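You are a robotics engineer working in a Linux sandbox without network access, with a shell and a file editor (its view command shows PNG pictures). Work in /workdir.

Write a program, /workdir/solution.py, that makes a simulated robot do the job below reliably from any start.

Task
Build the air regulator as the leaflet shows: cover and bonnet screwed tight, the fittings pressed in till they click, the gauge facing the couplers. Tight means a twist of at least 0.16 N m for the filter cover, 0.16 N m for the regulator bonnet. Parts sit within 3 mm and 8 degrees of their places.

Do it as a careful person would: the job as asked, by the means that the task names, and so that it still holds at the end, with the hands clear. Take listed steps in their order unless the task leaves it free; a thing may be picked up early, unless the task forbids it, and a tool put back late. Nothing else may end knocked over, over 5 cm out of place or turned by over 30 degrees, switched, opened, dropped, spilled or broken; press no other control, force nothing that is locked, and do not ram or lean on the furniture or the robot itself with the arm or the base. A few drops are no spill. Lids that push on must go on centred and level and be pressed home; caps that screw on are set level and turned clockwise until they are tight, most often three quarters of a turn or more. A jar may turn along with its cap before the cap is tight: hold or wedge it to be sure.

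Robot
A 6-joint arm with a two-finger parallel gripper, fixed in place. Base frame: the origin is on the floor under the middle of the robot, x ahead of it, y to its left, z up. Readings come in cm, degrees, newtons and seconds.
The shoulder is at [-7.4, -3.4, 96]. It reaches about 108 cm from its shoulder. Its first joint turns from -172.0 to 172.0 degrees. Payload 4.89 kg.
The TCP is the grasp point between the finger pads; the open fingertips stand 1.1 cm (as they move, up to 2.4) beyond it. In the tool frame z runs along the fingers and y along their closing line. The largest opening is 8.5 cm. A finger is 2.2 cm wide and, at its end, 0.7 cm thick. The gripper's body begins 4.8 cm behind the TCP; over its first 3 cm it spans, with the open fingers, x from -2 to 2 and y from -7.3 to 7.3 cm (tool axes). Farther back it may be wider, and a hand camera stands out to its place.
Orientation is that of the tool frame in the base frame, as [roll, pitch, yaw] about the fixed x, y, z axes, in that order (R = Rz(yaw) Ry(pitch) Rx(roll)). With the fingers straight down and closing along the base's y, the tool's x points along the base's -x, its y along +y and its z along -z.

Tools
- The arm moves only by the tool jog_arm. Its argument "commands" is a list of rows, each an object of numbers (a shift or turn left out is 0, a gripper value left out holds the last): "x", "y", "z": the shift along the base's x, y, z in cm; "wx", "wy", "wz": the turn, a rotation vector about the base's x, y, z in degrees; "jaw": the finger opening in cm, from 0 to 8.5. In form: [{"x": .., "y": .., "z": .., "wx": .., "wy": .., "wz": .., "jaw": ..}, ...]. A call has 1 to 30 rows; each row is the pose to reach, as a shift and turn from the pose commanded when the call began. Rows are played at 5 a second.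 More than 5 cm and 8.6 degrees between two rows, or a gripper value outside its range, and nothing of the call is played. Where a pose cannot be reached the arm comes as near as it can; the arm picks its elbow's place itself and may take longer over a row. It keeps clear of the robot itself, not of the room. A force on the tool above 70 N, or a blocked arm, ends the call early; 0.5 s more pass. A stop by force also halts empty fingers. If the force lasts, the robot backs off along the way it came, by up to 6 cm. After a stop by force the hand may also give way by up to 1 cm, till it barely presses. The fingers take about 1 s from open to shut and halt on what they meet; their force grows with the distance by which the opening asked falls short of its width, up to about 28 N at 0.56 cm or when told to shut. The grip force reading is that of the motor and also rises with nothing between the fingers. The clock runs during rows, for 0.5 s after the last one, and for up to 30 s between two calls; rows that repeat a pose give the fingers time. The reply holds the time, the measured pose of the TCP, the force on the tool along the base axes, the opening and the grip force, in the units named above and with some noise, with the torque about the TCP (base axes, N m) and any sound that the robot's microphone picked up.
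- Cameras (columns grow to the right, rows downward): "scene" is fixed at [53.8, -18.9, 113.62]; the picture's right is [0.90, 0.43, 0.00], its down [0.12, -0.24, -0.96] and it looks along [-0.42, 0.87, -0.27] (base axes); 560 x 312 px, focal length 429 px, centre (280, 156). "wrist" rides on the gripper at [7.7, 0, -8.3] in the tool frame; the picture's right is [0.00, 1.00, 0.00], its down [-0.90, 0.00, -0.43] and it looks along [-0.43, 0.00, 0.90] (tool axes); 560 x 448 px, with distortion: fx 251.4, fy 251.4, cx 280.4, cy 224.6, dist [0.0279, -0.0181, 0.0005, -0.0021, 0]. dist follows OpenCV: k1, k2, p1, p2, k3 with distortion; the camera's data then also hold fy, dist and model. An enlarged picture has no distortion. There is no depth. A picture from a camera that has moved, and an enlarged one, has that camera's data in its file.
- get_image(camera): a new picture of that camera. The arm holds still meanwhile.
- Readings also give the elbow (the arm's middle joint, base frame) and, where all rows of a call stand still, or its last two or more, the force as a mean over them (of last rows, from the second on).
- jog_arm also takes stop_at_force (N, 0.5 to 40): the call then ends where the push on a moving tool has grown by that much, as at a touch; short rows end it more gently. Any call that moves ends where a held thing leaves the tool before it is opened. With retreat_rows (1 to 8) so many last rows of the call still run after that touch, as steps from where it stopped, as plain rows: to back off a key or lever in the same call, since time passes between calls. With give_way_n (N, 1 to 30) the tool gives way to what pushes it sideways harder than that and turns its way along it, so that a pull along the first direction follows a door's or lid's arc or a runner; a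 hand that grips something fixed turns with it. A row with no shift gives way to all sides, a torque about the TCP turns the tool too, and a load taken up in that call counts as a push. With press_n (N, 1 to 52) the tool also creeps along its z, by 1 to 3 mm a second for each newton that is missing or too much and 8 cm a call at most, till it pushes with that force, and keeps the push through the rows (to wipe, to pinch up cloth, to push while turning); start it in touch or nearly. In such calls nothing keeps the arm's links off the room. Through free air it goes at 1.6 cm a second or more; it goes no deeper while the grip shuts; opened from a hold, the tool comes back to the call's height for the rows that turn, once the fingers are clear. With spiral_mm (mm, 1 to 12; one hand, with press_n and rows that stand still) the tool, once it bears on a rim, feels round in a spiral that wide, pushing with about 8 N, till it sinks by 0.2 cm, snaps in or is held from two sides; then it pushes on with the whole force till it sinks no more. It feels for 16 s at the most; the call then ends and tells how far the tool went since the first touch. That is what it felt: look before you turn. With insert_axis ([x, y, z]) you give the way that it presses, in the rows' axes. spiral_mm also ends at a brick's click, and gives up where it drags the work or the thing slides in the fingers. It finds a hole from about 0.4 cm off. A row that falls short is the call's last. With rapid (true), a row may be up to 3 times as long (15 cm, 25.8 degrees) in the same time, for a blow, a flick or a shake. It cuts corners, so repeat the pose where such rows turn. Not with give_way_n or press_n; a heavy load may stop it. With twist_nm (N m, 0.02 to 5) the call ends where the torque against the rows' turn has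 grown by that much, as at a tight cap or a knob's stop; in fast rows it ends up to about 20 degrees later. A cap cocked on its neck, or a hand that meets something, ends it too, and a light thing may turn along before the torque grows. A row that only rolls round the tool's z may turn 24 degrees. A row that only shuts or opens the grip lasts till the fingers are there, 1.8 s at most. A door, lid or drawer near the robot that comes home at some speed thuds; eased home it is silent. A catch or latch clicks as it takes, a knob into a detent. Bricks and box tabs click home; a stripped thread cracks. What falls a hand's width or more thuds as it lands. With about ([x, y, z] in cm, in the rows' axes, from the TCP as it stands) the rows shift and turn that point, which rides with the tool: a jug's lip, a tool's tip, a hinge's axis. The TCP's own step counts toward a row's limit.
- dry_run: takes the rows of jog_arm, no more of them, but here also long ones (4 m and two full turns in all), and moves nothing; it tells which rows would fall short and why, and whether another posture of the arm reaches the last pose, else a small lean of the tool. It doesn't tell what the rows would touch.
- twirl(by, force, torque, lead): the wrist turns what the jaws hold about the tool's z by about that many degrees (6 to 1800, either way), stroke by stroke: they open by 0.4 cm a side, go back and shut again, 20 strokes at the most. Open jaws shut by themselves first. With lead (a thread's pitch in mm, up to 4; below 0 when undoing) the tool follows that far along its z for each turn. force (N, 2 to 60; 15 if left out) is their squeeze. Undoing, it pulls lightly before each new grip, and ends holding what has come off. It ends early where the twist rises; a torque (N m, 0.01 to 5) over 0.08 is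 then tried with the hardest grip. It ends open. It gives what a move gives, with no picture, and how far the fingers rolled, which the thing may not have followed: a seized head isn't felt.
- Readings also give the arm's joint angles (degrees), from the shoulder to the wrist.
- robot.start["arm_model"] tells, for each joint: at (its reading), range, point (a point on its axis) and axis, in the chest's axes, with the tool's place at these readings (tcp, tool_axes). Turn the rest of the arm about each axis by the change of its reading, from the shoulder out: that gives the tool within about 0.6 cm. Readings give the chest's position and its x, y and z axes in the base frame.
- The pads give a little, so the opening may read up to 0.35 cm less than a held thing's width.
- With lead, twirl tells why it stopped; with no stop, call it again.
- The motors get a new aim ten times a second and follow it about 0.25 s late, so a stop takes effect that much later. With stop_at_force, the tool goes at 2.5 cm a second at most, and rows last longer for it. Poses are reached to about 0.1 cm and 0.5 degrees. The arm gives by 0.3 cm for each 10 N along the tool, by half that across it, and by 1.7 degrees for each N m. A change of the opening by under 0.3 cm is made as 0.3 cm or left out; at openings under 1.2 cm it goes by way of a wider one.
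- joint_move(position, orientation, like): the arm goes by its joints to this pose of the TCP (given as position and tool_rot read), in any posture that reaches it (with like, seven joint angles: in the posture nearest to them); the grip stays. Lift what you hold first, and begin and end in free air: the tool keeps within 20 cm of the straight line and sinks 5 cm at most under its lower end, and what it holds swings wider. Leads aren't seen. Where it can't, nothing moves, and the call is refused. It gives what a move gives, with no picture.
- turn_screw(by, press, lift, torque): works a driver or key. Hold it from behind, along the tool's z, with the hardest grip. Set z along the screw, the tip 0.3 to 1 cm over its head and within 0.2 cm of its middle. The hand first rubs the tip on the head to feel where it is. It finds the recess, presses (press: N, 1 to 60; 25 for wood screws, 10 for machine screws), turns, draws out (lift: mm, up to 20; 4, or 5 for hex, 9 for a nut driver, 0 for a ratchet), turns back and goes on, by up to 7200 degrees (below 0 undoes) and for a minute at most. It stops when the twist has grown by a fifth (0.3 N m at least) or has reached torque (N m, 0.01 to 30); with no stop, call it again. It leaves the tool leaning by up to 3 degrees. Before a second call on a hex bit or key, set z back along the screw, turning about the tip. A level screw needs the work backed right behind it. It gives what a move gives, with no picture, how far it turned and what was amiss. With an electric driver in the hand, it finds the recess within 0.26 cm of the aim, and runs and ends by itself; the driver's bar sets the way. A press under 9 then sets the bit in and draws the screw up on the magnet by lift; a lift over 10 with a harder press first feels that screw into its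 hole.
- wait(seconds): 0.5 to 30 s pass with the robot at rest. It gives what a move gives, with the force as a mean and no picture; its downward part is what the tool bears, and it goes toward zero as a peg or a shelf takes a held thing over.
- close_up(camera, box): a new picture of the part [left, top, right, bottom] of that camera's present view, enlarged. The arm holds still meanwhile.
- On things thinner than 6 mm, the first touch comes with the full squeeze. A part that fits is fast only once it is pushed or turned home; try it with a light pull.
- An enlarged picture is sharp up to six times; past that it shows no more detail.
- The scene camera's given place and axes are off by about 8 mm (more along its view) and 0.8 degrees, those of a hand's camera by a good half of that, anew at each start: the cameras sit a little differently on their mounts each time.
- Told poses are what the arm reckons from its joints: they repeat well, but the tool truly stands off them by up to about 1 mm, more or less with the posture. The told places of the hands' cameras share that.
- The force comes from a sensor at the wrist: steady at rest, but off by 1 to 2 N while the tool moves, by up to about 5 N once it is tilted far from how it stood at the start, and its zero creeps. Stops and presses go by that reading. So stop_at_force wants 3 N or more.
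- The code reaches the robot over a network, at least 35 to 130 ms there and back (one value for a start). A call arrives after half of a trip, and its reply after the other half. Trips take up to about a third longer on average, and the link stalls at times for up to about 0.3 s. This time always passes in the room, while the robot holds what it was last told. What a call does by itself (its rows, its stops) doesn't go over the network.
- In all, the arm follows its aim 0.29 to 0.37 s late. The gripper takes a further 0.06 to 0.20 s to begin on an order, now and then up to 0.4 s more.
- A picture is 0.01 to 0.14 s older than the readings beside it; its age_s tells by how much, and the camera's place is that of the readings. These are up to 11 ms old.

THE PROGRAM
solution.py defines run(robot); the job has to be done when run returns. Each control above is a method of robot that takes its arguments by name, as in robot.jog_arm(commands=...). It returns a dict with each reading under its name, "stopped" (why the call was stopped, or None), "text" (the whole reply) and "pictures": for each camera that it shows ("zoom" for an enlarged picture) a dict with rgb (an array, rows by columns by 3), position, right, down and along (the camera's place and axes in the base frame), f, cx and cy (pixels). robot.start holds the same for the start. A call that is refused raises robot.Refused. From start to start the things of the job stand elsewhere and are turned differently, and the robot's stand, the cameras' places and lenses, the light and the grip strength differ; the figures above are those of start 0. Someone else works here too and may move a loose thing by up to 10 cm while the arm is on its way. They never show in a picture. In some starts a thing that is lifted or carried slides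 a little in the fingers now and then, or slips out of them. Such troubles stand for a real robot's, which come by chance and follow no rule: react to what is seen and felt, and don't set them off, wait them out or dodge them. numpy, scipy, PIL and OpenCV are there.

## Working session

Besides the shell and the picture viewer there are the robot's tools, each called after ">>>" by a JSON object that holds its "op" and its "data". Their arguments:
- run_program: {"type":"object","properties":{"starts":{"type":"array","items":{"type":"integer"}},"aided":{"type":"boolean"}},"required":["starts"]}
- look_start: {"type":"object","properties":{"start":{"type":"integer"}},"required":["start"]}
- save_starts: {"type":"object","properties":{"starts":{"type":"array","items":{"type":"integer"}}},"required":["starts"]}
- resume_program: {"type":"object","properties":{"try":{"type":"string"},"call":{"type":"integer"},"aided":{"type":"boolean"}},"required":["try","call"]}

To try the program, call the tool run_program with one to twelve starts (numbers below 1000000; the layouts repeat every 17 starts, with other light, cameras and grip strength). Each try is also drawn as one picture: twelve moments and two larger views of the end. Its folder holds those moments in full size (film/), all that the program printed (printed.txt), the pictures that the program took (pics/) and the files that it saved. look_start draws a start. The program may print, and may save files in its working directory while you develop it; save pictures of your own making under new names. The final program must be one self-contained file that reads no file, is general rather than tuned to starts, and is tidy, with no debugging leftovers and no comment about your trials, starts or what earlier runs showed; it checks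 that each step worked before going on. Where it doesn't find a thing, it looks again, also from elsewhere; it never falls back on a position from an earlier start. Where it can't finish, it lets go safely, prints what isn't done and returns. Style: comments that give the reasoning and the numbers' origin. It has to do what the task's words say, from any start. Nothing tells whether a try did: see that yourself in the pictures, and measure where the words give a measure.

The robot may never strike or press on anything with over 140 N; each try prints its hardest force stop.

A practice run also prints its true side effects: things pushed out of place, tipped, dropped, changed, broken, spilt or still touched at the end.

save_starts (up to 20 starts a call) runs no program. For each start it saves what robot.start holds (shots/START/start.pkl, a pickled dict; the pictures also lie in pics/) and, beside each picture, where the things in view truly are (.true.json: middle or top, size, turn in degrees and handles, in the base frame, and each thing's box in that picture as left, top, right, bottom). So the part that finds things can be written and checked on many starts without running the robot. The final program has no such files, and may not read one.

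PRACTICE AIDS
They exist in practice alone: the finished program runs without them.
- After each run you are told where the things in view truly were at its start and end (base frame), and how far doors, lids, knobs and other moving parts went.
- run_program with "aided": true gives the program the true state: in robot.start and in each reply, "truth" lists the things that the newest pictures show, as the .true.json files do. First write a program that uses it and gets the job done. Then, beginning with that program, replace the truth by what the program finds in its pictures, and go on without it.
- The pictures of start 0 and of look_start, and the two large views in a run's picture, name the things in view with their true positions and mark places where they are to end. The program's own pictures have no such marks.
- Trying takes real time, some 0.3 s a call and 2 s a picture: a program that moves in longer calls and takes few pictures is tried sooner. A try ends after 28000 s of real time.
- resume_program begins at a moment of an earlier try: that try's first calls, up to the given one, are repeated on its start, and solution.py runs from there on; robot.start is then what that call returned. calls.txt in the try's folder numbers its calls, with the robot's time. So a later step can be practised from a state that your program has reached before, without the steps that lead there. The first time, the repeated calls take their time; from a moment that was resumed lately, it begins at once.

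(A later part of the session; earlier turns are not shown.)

>>> {"op": "run_program", "data": {"starts": [92,101,102,103,104,105,106,107,108,109,110,111], "aided": false}}

```text
start 92: the program ran to its end; ended at 888 s after 384 calls; force stops 0; side effects: none; picture: runs/049_start92/film.png
truly, at the start (base frame, cm): filter element middle [75.8, 27.8, 76.0], turned -136.0 degrees; valve plunger middle [46.4, 36.2, 76.5], turned -175.0 degrees; coil spring middle [64.1, 25.1, 75.5], turned 5.0 degrees; hose nipple middle [69.0, 33.9, 74.9], turned -162.0 degrees; red coupler middle [75.7, 47.9, 75.1], turned -163.0 degrees; yellow coupler middle [64.5, 40.1, 75.1], turned -117.0 degrees; blue coupler middle [69.2, 16.4, 75.1], turned -5.0 degrees; safety valve middle [44.0, 19.8, 74.9], turned 144.0 degrees; pressure gauge middle [64.4, 5.7, 75.1], turned -123.0 degrees; filter cover middle [73.6, 41.1, 76.1], turned -42.0 degrees; regulator bonnet middle [74.1, 8.8, 75.9], turned 7.0 degrees; cylinder liner middle [59.5, -37.5, 76.5], turned -90.0 degrees; wooden stand middle [54.0, 2.5, 75.1], turned -90.0 degrees; valve plate middle [62.0, -48.0, 74.5], turned -93.0 degrees
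truly, at the end (base frame, cm): hose nipple middle [52.9, 33.3, 77.9], turned 90.0 degrees; red coupler middle [52.9, 29.2, 78.0], turned 124.0 degrees; yellow coupler middle [52.8, 25.1, 78.0], turned 147.0 degrees; blue coupler middle [52.8, 21.0, 78.0], turned 149.0 degrees; safety valve middle [52.8, 16.9, 78.3], turned -97.0 degrees; pressure gauge middle [58.0, 17.8, 78.9], turned -90.0 degrees; filter cover middle [58.1, 31.8, 79.5], turned 82.0 degrees; regulator bonnet middle [58.0, 24.8, 80.0], turned -64.0 degrees; wooden stand middle [54.0, 2.5, 75.1], turned -90.0 degrees; regulator block middle [55.9, 25.0, 75.9], turned -90.0 degrees; leaflet middle [91.5, 22.6, 87.3], turned -93.0 degrees; wooden stand middle [54.0, 47.5, 75.1], turned -90.0 degrees
Fitted: filter element
Fitted: filter cover
Fitted: valve plunger
Fitted: coil spring
Fitted: regulator bonnet
Fitted: pressure gauge
Fitted: safety valve
Fitted: hose nipple
Fitted: blue coupler
Fitted: yellow coupler
Fitted: red coupler
The regulator is built.

start 101: the program ran to its end; ended at 799 s after 341 calls; force stops 0; side effects: none; picture: runs/049_start101/film.png
truly, at the start (base frame, cm): filter element middle [45.7, 69.0, 76.0], turned 144.0 degrees; valve plunger middle [20.1, 50.4, 76.5], turned 146.0 degrees; coil spring middle [32.1, 75.1, 75.5], turned -93.0 degrees; hose nipple middle [17.3, 96.7, 74.9], turned -91.0 degrees; red coupler middle [7.2, 71.7, 75.1], turned 17.0 degrees; yellow coupler middle [27.7, 83.7, 75.1], turned -17.0 degrees; blue coupler middle [61.9, 60.7, 75.1], turned -57.0 degrees; safety valve middle [45.2, 58.3, 74.9], turned 167.0 degrees; pressure gauge middle [47.4, 36.3, 75.1], turned -39.0 degrees; filter cover middle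 [16.8, 61.4, 76.1], turned -74.0 degrees; regulator bonnet middle [51.9, 63.3, 75.9], turned -127.0 degrees; wooden stand middle [40.0, 50.6, 75.1], turned -45.0 degrees; regulator block middle [25.5, 67.9, 75.9], turned -45.0 degrees
truly, at the end (base frame, cm): hose nipple middle [17.4, 71.3, 77.9], turned 152.0 degrees; red coupler middle [20.2, 68.4, 78.0], turned 165.0 degrees; yellow coupler middle [23.1, 65.5, 78.0], turned -150.0 degrees; blue coupler middle [26.0, 62.6, 78.0], turned -150.0 degrees; safety valve middle [28.9, 59.7, 78.3], turned -48.0 degrees; pressure gauge middle [31.9, 64.1, 78.9], turned -45.0 degrees; filter cover middle [22.0, 74.0, 79.5], turned -9.0 degrees; regulator bonnet middle [27.0, 69.0, 80.0], turned -108.0 degrees; regulator block middle [25.3, 67.7, 75.9], turned -45.0 degrees; wooden stand middle [40.0, 50.6, 75.1], turned -45.0 degrees; leaflet middle [49.4, 92.1, 87.3], turned -43.0 degrees; wooden stand middle [8.1, 82.4, 75.1], turned -45.0 degrees
Fitted: filter element
Fitted: filter cover
Fitted: valve plunger
Fitted: coil spring
Fitted: regulator bonnet
Fitted: pressure gauge
Fitted: safety valve
Fitted: hose nipple
Fitted: blue coupler
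Fitted: yellow coupler
Fitted: red coupler
The regulator is built.

start 102: the program ran to its end; ended at 831 s after 375 calls; force stops 0; side effects: none; picture: runs/049_start102/film.png
truly, at the start (base frame, cm): filter element middle [35.2, 72.1, 76.0], turned 110.0 degrees; valve plunger middle [32.9, 65.3, 76.5], turned 16.0 degrees; coil spring middle [41.6, 71.1, 75.5], turned -76.0 degrees; hose nipple middle [9.4, 70.8, 74.9], turned -164.0 degrees; red coupler middle [13.7, 76.9, 75.1], turned 119.0 degrees; yellow coupler middle [-0.3, 71.5, 75.1], turned 148.0 degrees; blue coupler middle [5.5, 58.8, 75.1], turned 26.0 degrees; safety valve middle [26.1, 73.7, 74.9], turned -106.0 degrees; pressure gauge middle [21.1, 48.5, 75.1], turned -109.0 degrees; filter cover middle [22.7, 87.4, 76.1], turned 0.0 degrees; regulator bonnet middle [47.1, 54.2, 75.9], turned -6.0 degrees; cylinder liner middle [68.6, 22.6, 76.5], turned -45.0 degrees; valve plate middle [77.8, 17.0, 74.5], turned -48.0 degrees; wooden stand middle [36.4, 47.0, 75.1], turned -45.0 degrees; finned cylinder middle [83.8, 23.0, 76.3], turned -41.0 degrees
truly, at the end (base frame, cm): hose nipple middle [13.9, 67.9, 77.9], turned -179.0 degrees; red coupler middle [16.8, 65.0, 78.0], turned 178.0 degrees; yellow coupler middle [19.7, 62.1, 78.0], turned -148.0 degrees; blue coupler middle [22.6, 59.2, 78.0], turned -149.0 degrees; safety valve middle [25.6, 56.4, 78.3], turned -68.0 degrees; pressure gauge middle [28.5, 60.7, 78.9], turned -44.0 degrees; filter cover middle [18.6, 70.6, 79.5], turned -3.0 degrees; regulator bonnet middle [23.5, 65.7, 80.0], turned -17.0 degrees; regulator block middle [21.9, 64.3, 75.9], turned -45.0 degrees; wooden stand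 middle [36.4, 47.0, 75.1], turned -45.0 degrees; leaflet middle [40.7, 91.4, 87.3], turned -45.0 degrees; wooden stand middle [4.6, 78.8, 75.1], turned -45.0 degrees
Fitted: filter element
Fitted: filter cover
Fitted: valve plunger
Fitted: coil spring
Fitted: regulator bonnet
Fitted: pressure gauge
Fitted: safety valve
Fitted: hose nipple
Fitted: blue coupler
Fitted: yellow coupler
Fitted: red coupler
The regulator is built.

start 103: the program ran to its end; ended at 849 s after 384 calls; force stops 0; side effects: none; picture: runs/049_start103/film.png
truly, at the start (base frame, cm): filter element middle [44.8, 53.5, 76.0], turned 35.0 degrees; valve plunger middle [79.0, 7.5, 76.5], turned 119.0 degrees; coil spring middle [51.8, 4.2, 75.5], turned -79.0 degrees; hose nipple middle [64.3, 58.7, 74.9], turned -84.0 degrees; red coupler middle [74.1, 44.8, 75.1], turned 136.0 degrees; yellow coupler middle [71.1, 28.3, 75.1], turned -60.0 degrees; blue coupler middle [69.8, -4.6, 75.1], turned -92.0 degrees; safety valve middle [48.1, 10.8, 74.9], turned 153.0 degrees; pressure gauge middle [76.5, 17.3, 75.1], turned 111.0 degrees; filter cover middle [75.4, 36.5, 76.1], turned -116.0 degrees; regulator bonnet middle [45.7, -3.3, 75.9], turned 130.0 degrees; regulator block middle [61.0, 25.0, 75.9], turned -90.0 degrees; wooden stand middle [59.0, 2.5, 75.1], turned -90.0 degrees; wooden stand middle [59.0, 47.5, 75.1], turned -90.0 degrees
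truly, at the end (base frame, cm): hose nipple middle [57.9, 33.2, 77.9], turned 96.0 degrees; red coupler middle [57.9, 29.1, 78.0], turned 175.0 degrees; yellow coupler middle [57.9, 25.0, 78.0], turned 161.0 degrees; blue coupler middle [57.9, 20.9, 78.0], turned 154.0 degrees; safety valve middle [57.9, 16.8, 78.3], turned 97.0 degrees; pressure gauge middle [63.1, 17.8, 78.9], turned -90.0 degrees; filter cover middle [63.1, 31.8, 79.5], turned 123.0 degrees; regulator bonnet middle [63.1, 24.8, 80.0], turned -77.0 degrees; wooden stand middle [59.0, 2.5, 75.1], turned -90.0 degrees; regulator block middle [61.0, 25.0, 75.9], turned -90.0 degrees; leaflet middle [96.1, 21.0, 87.3], turned -95.0 degrees; wooden stand middle [59.0, 47.5, 75.1], turned -90.0 degrees
Fitted: filter element
Fitted: filter cover
Fitted: valve plunger
Trouble: the coil spring is no longer where it was
Fitted: coil spring
Fitted: regulator bonnet
Fitted: pressure gauge
Trouble: the safety valve slipped out of the fingers
Fitted: safety valve
Fitted: hose nipple
Fitted: blue coupler
Fitted: yellow coupler
Fitted: red coupler
The regulator is built.

start 104: the program ran to its end; ended at 846 s after 379 calls; force stops 0; side effects: none; picture: runs/049_start104/film.png
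truly, at the start (base frame, cm): filter element middle [64.9, 12.1, 76.0], turned -52.0 degrees; valve plunger middle [63.1, -14.3, 76.5], turned -80.0 degrees; coil spring middle [62.5, -5.3, 75.5], turned -115.0 degrees; hose nipple middle [71.9, 9.9, 74.9], turned 118.0 degrees; red coupler middle [55.1, 47.7, 75.1], turned -72.0 degrees; yellow coupler middle [42.2, 21.5, 75.1], turned 73.0 degrees; blue coupler middle [70.2, -0.5, 75.1], turned 86.0 degrees; safety valve middle [46.9, -1.8, 74.9], turned 44.0 degrees; pressure gauge middle [54.8, -27.3, 75.1], turned -88.0 degrees; filter cover middle [34.4, 32.3, 76.1], turned 146.0 degrees; regulator bonnet middle [72.3, -28.7, 75.9], turned -157.0 degrees; wooden stand middle [54.0, -12.5, 75.1], turned -90.0 degrees; cylinder liner middle [59.5, -52.5, 76.5], turned -90.0 degrees; regulator block middle [56.0, 10.0, 75.9], turned -90.0 degrees; leaflet middle [88.6, -1.4, 87.3], turned -92.0 degrees
truly, at the end (base frame, cm): hose nipple middle [52.9, 18.2, 77.9], turned -115.0 degrees; red coupler middle [52.9, 14.1, 78.0], turned -93.0 degrees; yellow coupler middle [52.9, 10.0, 78.0], turned 145.0 degrees; blue coupler middle [52.9, 5.9, 78.0], turned 146.0 degrees; safety valve middle [52.9, 1.8, 78.3], turned -109.0 degrees; pressure gauge middle [58.1, 2.8, 78.9], turned -90.0 degrees; filter cover middle [58.1, 16.8, 79.5], turned -104.0 degrees; regulator bonnet middle [58.1, 9.8, 80.0], turned 70.0 degrees; wooden stand middle [54.0, -12.5, 75.1], turned -90.0 degrees; regulator block middle [56.0, 10.0, 75.9], turned -90.0 degrees; leaflet middle [88.6, -1.4, 87.3], turned -92.0 degrees; wooden stand middle [54.0, 32.5, 75.1], turned -90.0 degrees
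Fitted: filter element
Fitted: filter cover
Fitted: valve plunger
Fitted: coil spring
Trouble: the regulator bonnet is no longer where it was
Fitted: regulator bonnet
Fitted: pressure gauge
Fitted: safety valve
Fitted: hose nipple
Fitted: blue coupler
Fitted: yellow coupler
Trouble: the red coupler slipped out of the fingers
Trouble: the red coupler slipped out of the fingers
Fitted: red coupler
The regulator is built.

start 105: the program ran to its end; ended at 934 s after 404 calls; force stops 0; side effects: none; picture: runs/049_start105/film.png
truly, at the start (base frame, cm): filter element middle [28.1, 97.2, 76.0], turned -69.0 degrees; valve plunger middle [36.6, 45.0, 76.5], turned -98.0 degrees; coil spring middle [37.8, 77.4, 75.5], turned 7.0 degrees; hose nipple middle [10.7, 66.1, 74.9], turned 21.0 degrees; red coupler middle [20.3, 89.1, 75.1], turned -117.0 degrees; yellow coupler middle [42.7, 63.6, 75.1], turned -116.0 degrees; blue coupler middle [49.6, 66.1, 75.1], turned 88.0 degrees; safety valve middle [66.5, 50.5, 74.9], turned -24.0 degrees; pressure gauge middle [53.6, 48.1, 75.1], turned 90.0 degrees; filter cover middle [29.5, 78.7, 76.1], turned 49.0 degrees; regulator bonnet middle [47.2, 56.3, 75.9], turned -20.0 degrees
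truly, at the end (base frame, cm): hose nipple middle [20.9, 68.1, 77.9], turned 91.0 degrees; red coupler middle [23.6, 65.1, 78.0], turned 159.0 degrees; yellow coupler middle [26.3, 62.0, 78.0], turned -154.0 degrees; blue coupler middle [29.0, 58.9, 78.0], turned -152.0 degrees; safety valve middle [31.7, 55.8, 78.3], turned -74.0 degrees; pressure gauge middle [34.9, 60.0, 78.9], turned -49.0 degrees; filter cover middle [25.7, 70.5, 79.5], turned -1.0 degrees; regulator bonnet middle [30.3, 65.3, 80.0], turned -20.0 degrees; wooden stand middle [43.5, 47.0, 75.1], turned -45.0 degrees; regulator block middle [28.6, 64.0, 75.9], turned -49.0 degrees; leaflet middle [55.1, 81.1, 87.3], turned -45.0 degrees; wooden stand middle [11.7, 78.8, 75.1], turned -45.0 degrees
Fitted: filter element
Fitted: filter cover
Fitted: valve plunger
Fitted: coil spring
Fitted: regulator bonnet
Fitted: pressure gauge
Trouble: the safety valve slipped out of the fingers
Trouble: the safety valve slipped out of the fingers
Fitted: safety valve
Trouble: the hose nipple slipped out of the fingers
Fitted: hose nipple
Fitted: blue coupler
Fitted: yellow coupler
Fitted: red coupler
The regulator is built.

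start 106: the program ran to its end; ended at 894 s after 386 calls; force stops 0; side effects: none; picture: runs/049_start106/film.png
truly, at the start (base frame, cm): filter element middle [13.2, 95.1, 76.0], turned 8.0 degrees; valve plunger middle [28.6, 43.6, 76.5], turned 22.0 degrees; coil spring middle [50.7, 37.0, 75.5], turned -111.0 degrees; hose nipple middle [22.8, 90.6, 74.9], turned 29.0 degrees; red coupler middle [35.4, 80.5, 75.1], turned -172.0 degrees; yellow coupler middle [18.5, 84.2, 75.1], turned -137.0 degrees; blue coupler middle [48.5, 63.0, 75.1], turned -72.0 degrees; safety valve middle [38.3, 69.9, 74.9], turned 128.0 degrees; pressure gauge middle [41.7, 28.4, 75.1], turned 171.0 degrees; filter cover middle [6.1, 68.5, 76.1], turned 141.0 degrees; regulator bonnet middle [25.5, 34.7, 75.9], turned -50.0 degrees; wooden stand middle [43.5, 47.0, 75.1], turned -45.0 degrees
truly, at the end (base frame, cm): hose nipple middle [20.9, 68.0, 77.9], turned 131.0 degrees; red coupler middle [23.6, 64.9, 78.0], turned 152.0 degrees; yellow coupler middle [26.3, 61.9, 78.0], turned 160.0 degrees; blue coupler middle [29.0, 58.8, 78.0], turned -153.0 degrees; safety valve middle [31.8, 55.7, 78.3], turned -57.0 degrees; pressure gauge middle [35.0, 59.9, 78.9], turned -49.0 degrees; filter cover middle [25.7, 70.4, 79.5], turned 150.0 degrees; regulator bonnet middle [30.3, 65.2, 80.0], turned -90.0 degrees; wooden stand middle [43.5, 47.0, 75.1], turned -45.0 degrees; regulator block middle [28.6, 63.9, 75.9], turned -48.0 degrees; leaflet middle [50.0, 89.7, 87.3], turned -40.0 degrees; wooden stand middle [11.7, 78.8, 75.1], turned -45.0 degrees
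Fitted: filter element
Fitted: filter cover
Fitted: valve plunger
Fitted: coil spring
Fitted: regulator bonnet
Fitted: pressure gauge
Fitted: safety valve
Fitted: hose nipple
Fitted: blue coupler
Fitted: yellow coupler
Fitted: red coupler
The regulator is built.

start 107: the program ran to its end; ended at 784 s after 343 calls; force stops 0; side effects: none; picture: runs/049_start107/film.png
truly, at the start (base frame, cm): filter element middle [37.8, 42.7, 76.0], turned 30.0 degrees; valve plunger middle [40.1, 64.9, 76.5], turned 163.0 degrees; coil spring middle [60.8, 25.7, 75.5], turned -32.0 degrees; hose nipple middle [40.1, 84.2, 75.0], turned -38.0 degrees; red coupler middle [8.2, 72.5, 75.1], turned 89.0 degrees; yellow coupler middle [27.5, 48.3, 75.1], turned -101.0 degrees; blue coupler middle [59.0, 44.2, 75.1], turned -35.0 degrees; safety valve middle [42.6, 35.4, 74.9], turned -173.0 degrees; pressure gauge middle [57.9, 53.1, 75.1], turned -140.0 degrees; filter cover middle [32.0, 75.3, 76.1], turned 50.0 degrees; regulator bonnet middle [50.0, 63.9, 75.9], turned 141.0 degrees; regulator block middle [39.6, 53.7, 75.9], turned -45.0 degrees; wooden stand middle [54.1, 36.4, 75.1], turned -45.0 degrees; wooden stand middle [22.3, 68.2, 75.1], turned -45.0 degrees
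truly, at the end (base frame, cm): hose nipple middle [31.6, 57.4, 77.9], turned -67.0 degrees; red coupler middle [34.5, 54.5, 78.0], turned 166.0 degrees; yellow coupler middle [37.3, 51.6, 78.0], turned -170.0 degrees; blue coupler middle [40.2, 48.6, 78.0], turned -163.0 degrees; safety valve middle [43.1, 45.7, 78.3], turned -54.0 degrees; pressure gauge middle [46.1, 50.1, 78.9], turned -45.0 degrees; filter cover middle [36.3, 60.0, 79.5], turned 74.0 degrees; regulator bonnet middle [41.2, 55.1, 80.0], turned -52.0 degrees; wooden stand middle [54.1, 36.4, 75.1], turned -45.0 degrees; regulator block middle [39.5, 53.7, 75.9], turned -45.0 degrees; leaflet middle [58.2, 82.0, 87.3], turned -52.0 degrees; wooden stand middle [22.3, 68.2, 75.1], turned -45.0 degrees
Fitted: filter element
Fitted: filter cover
Fitted: valve plunger
Fitted: coil spring
Fitted: regulator bonnet
Fitted: pressure gauge
Fitted: safety valve
Fitted: hose nipple
Fitted: blue coupler
Fitted: yellow coupler
Fitted: red coupler
The regulator is built.

start 108: the program ran to its end; ended at 839 s after 379 calls; force stops 0; side effects: none; picture: runs/049_start108/film.png
truly, at the start (base frame, cm): filter element middle [35.5, 72.8, 76.0], turned -152.0 degrees; valve plunger middle [25.6, 54.9, 76.5], turned -56.0 degrees; coil spring middle [39.3, 67.6, 75.5], turned 95.0 degrees; hose nipple middle [24.3, 78.9, 74.9], turned 15.0 degrees; red coupler middle [26.3, 62.5, 75.1], turned -45.0 degrees; yellow coupler middle [13.3, 54.0, 75.1], turned 73.0 degrees; blue coupler middle [66.8, 46.6, 75.1], turned 106.0 degrees; safety valve middle [58.3, 53.8, 74.9], turned 139.0 degrees; pressure gauge middle [66.2, 27.3, 75.1], turned 144.0 degrees; filter cover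 middle [20.4, 48.9, 76.1], turned -49.0 degrees; regulator bonnet middle [49.4, 25.7, 75.9], turned 80.0 degrees; wooden stand middle [21.3, 70.8, 75.1], turned -50.0 degrees; regulator block middle [39.6, 53.7, 75.9], turned -45.0 degrees
truly, at the end (base frame, cm): hose nipple middle [31.6, 57.4, 77.9], turned 130.0 degrees; red coupler middle [34.5, 54.5, 78.0], turned -174.0 degrees; yellow coupler middle [37.3, 51.6, 78.0], turned -74.0 degrees; blue coupler middle [40.2, 48.6, 78.0], turned -169.0 degrees; safety valve middle [43.1, 45.7, 78.3], turned -47.0 degrees; pressure gauge middle [46.1, 50.1, 78.9], turned -45.0 degrees; filter cover middle [36.3, 60.0, 79.5], turned 177.0 degrees; regulator bonnet middle [41.2, 55.1, 80.0], turned -49.0 degrees; wooden stand middle [54.1, 36.4, 75.1], turned -45.0 degrees; regulator block middle [39.5, 53.7, 75.9], turned -45.0 degrees; leaflet middle [64.5, 76.6, 87.3], turned -43.0 degrees; wooden stand middle [21.3, 70.8, 75.1], turned -50.0 degrees
Fitted: filter element
Fitted: filter cover
Fitted: valve plunger
Fitted: coil spring
Fitted: regulator bonnet
Fitted: pressure gauge
Fitted: safety valve
Fitted: hose nipple
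Fitted: blue coupler
Trouble: the yellow coupler slipped out of the fingers
Fitted: yellow coupler
Fitted: red coupler
The regulator is built.

start 109: the program ran to its end; ended at 902 s after 391 calls; force stops 0; side effects: none; picture: runs/049_start109/film.png
truly, at the start (base frame, cm): filter element middle [75.8, 27.8, 76.0], turned -136.0 degrees; valve plunger middle [46.4, 36.2, 76.5], turned -175.0 degrees; coil spring middle [64.1, 25.1, 75.5], turned 5.0 degrees; hose nipple middle [69.0, 33.9, 74.9], turned -162.0 degrees; red coupler middle [75.7, 47.9, 75.1], turned -163.0 degrees; yellow coupler middle [64.5, 40.1, 75.1], turned -117.0 degrees; blue coupler middle [69.2, 16.4, 75.1], turned -5.0 degrees; safety valve middle [44.0, 19.8, 74.9], turned 144.0 degrees; pressure gauge middle [64.4, 5.7, 75.1], turned -123.0 degrees; filter cover middle [73.6, 41.1, 76.1], turned -42.0 degrees; regulator bonnet middle [74.1, 8.8, 75.9], turned 7.0 degrees; regulator block middle [56.0, 25.0, 75.9], turned -90.0 degrees; wooden stand middle [54.0, 47.5, 75.1], turned -90.0 degrees; wooden stand middle [54.0, 2.5, 75.1], turned -90.0 degrees
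truly, at the end (base frame, cm): hose nipple middle [53.0, 33.3, 77.9], turned 91.0 degrees; red coupler middle [52.9, 29.2, 78.0], turned 120.0 degrees; yellow coupler middle [52.9, 25.1, 78.0], turned 149.0 degrees; blue coupler middle [52.9, 21.0, 78.0], turned 171.0 degrees; safety valve middle [52.9, 16.9, 78.3], turned -98.0 degrees; pressure gauge middle [58.1, 17.9, 78.9], turned -90.0 degrees; filter cover middle [58.1, 31.9, 79.5], turned 83.0 degrees; regulator bonnet middle [58.1, 24.9, 80.0], turned -62.0 degrees; regulator block middle [56.0, 25.1, 75.9], turned -90.0 degrees; wooden stand middle [54.0, 2.5, 75.1], turned -90.0 degrees; leaflet middle [91.5, 22.6, 87.3], turned -93.0 degrees; wooden stand middle [54.0, 47.5, 75.1], turned -90.0 degrees
Trouble: the filter element is no longer where it was
Fitted: filter element
Fitted: filter cover
Fitted: valve plunger
Fitted: coil spring
Fitted: regulator bonnet
Fitted: pressure gauge
Fitted: safety valve
Fitted: hose nipple
Fitted: blue coupler
Fitted: yellow coupler
Fitted: red coupler
The regulator is built.

start 110: the program ran to its end; ended at 798 s after 342 calls; force stops 0; side effects: none; picture: runs/049_start110/film.png
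truly, at the start (base frame, cm): filter element middle [20.7, 75.7, 76.0], turned -17.0 degrees; valve plunger middle [26.2, 68.4, 76.5], turned -56.0 degrees; coil spring middle [57.4, 38.7, 75.5], turned -168.0 degrees; hose nipple middle [26.8, 75.4, 74.9], turned -130.0 degrees; red coupler middle [37.6, 63.8, 75.1], turned -50.0 degrees; yellow coupler middle [37.2, 77.3, 75.1], turned 80.0 degrees; blue coupler middle [32.3, 41.2, 75.1], turned -93.0 degrees; safety valve middle [49.9, 48.3, 74.9], turned -48.0 degrees; pressure gauge middle [22.6, 47.7, 75.1], turned 65.0 degrees; filter cover middle [0.0, 63.1, 76.1], turned 42.0 degrees; regulator bonnet middle [57.7, 50.0, 75.9], turned -160.0 degrees; regulator block middle [32.5, 53.7, 75.9], turned -45.0 degrees; wooden stand middle [15.2, 68.2, 75.1], turned -45.0 degrees; wooden stand middle [47.0, 36.4, 75.1], turned -45.0 degrees
truly, at the end (base frame, cm): hose nipple middle [24.4, 57.5, 77.9], turned 142.0 degrees; red coupler middle [27.3, 54.5, 78.0], turned 165.0 degrees; yellow coupler middle [30.2, 51.6, 78.0], turned -160.0 degrees; blue coupler middle [33.0, 48.6, 78.0], turned -155.0 degrees; safety valve middle [35.9, 45.7, 78.3], turned -37.0 degrees; pressure gauge middle [38.9, 50.0, 78.9], turned -46.0 degrees; filter cover middle [29.2, 60.1, 79.5], turned 129.0 degrees; regulator bonnet middle [34.0, 55.1, 80.0], turned -33.0 degrees; wooden stand middle [47.0, 36.4, 75.1], turned -45.0 degrees; regulator block middle [32.4, 53.7, 75.9], turned -46.0 degrees; leaflet middle [54.3, 82.6, 87.3], turned -46.0 degrees; wooden stand middle [15.2, 68.2, 75.1], turned -45.0 degrees
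Fitted: filter element
Fitted: filter cover
Fitted: valve plunger
Fitted: coil spring
Fitted: regulator bonnet
Fitted: pressure gauge
Fitted: safety valve
Fitted: hose nipple
Fitted: blue coupler
Fitted: yellow coupler
Fitted: red coupler
The regulator is built.

start 111: the program ran to its end; ended at 824 s after 368 calls; force stops 0; side effects: none; picture: runs/049_start111/film.png
truly, at the start (base frame, cm): filter element middle [17.7, 80.2, 76.0], turned -97.0 degrees; valve plunger middle [52.3, 45.3, 76.5], turned -38.0 degrees; coil spring middle [37.4, 74.1, 75.5], turned 52.0 degrees; hose nipple middle [30.5, 81.7, 74.9], turned -104.0 degrees; red coupler middle [8.4, 64.9, 75.1], turned 130.0 degrees; yellow coupler middle [26.9, 41.7, 75.1], turned 18.0 degrees; blue coupler middle [18.4, 49.3, 75.1], turned 47.0 degrees; safety valve middle [14.9, 55.9, 74.9], turned 131.0 degrees; pressure gauge middle [35.0, 38.6, 75.1], turned 157.0 degrees; filter cover middle [30.1, 71.5, 76.1], turned 165.0 degrees; regulator bonnet middle [44.5, 44.7, 75.9], turned 138.0 degrees
truly, at the end (base frame, cm): hose nipple middle [21.0, 61.2, 77.9], turned 143.0 degrees; red coupler middle [23.8, 58.2, 78.0], turned 164.0 degrees; yellow coupler middle [26.7, 55.3, 78.0], turned -166.0 degrees; blue coupler middle [29.5, 52.3, 78.0], turned -178.0 degrees; safety valve middle [32.3, 49.3, 78.3], turned -45.0 degrees; pressure gauge middle [35.4, 53.6, 78.9], turned -46.0 degrees; filter cover middle [25.7, 63.8, 79.5], turned -29.0 degrees; regulator bonnet middle [30.6, 58.7, 80.0], turned -39.0 degrees; regulator block middle [28.9, 57.4, 75.9], turned -46.0 degrees; wooden stand middle [43.6, 33.9, 75.1], turned -62.0 degrees; leaflet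 middle [56.8, 80.1, 87.3], turned -45.0 degrees; wooden stand middle [11.7, 71.8, 75.1], turned -45.0 degrees
Fitted: filter element
Fitted: filter cover
Fitted: valve plunger
Fitted: coil spring
Fitted: regulator bonnet
Fitted: pressure gauge
Fitted: safety valve
Fitted: hose nipple
Trouble: the blue coupler slipped out of the fingers
Fitted: blue coupler
Fitted: yellow coupler
Fitted: red coupler
The regulator is built.
```

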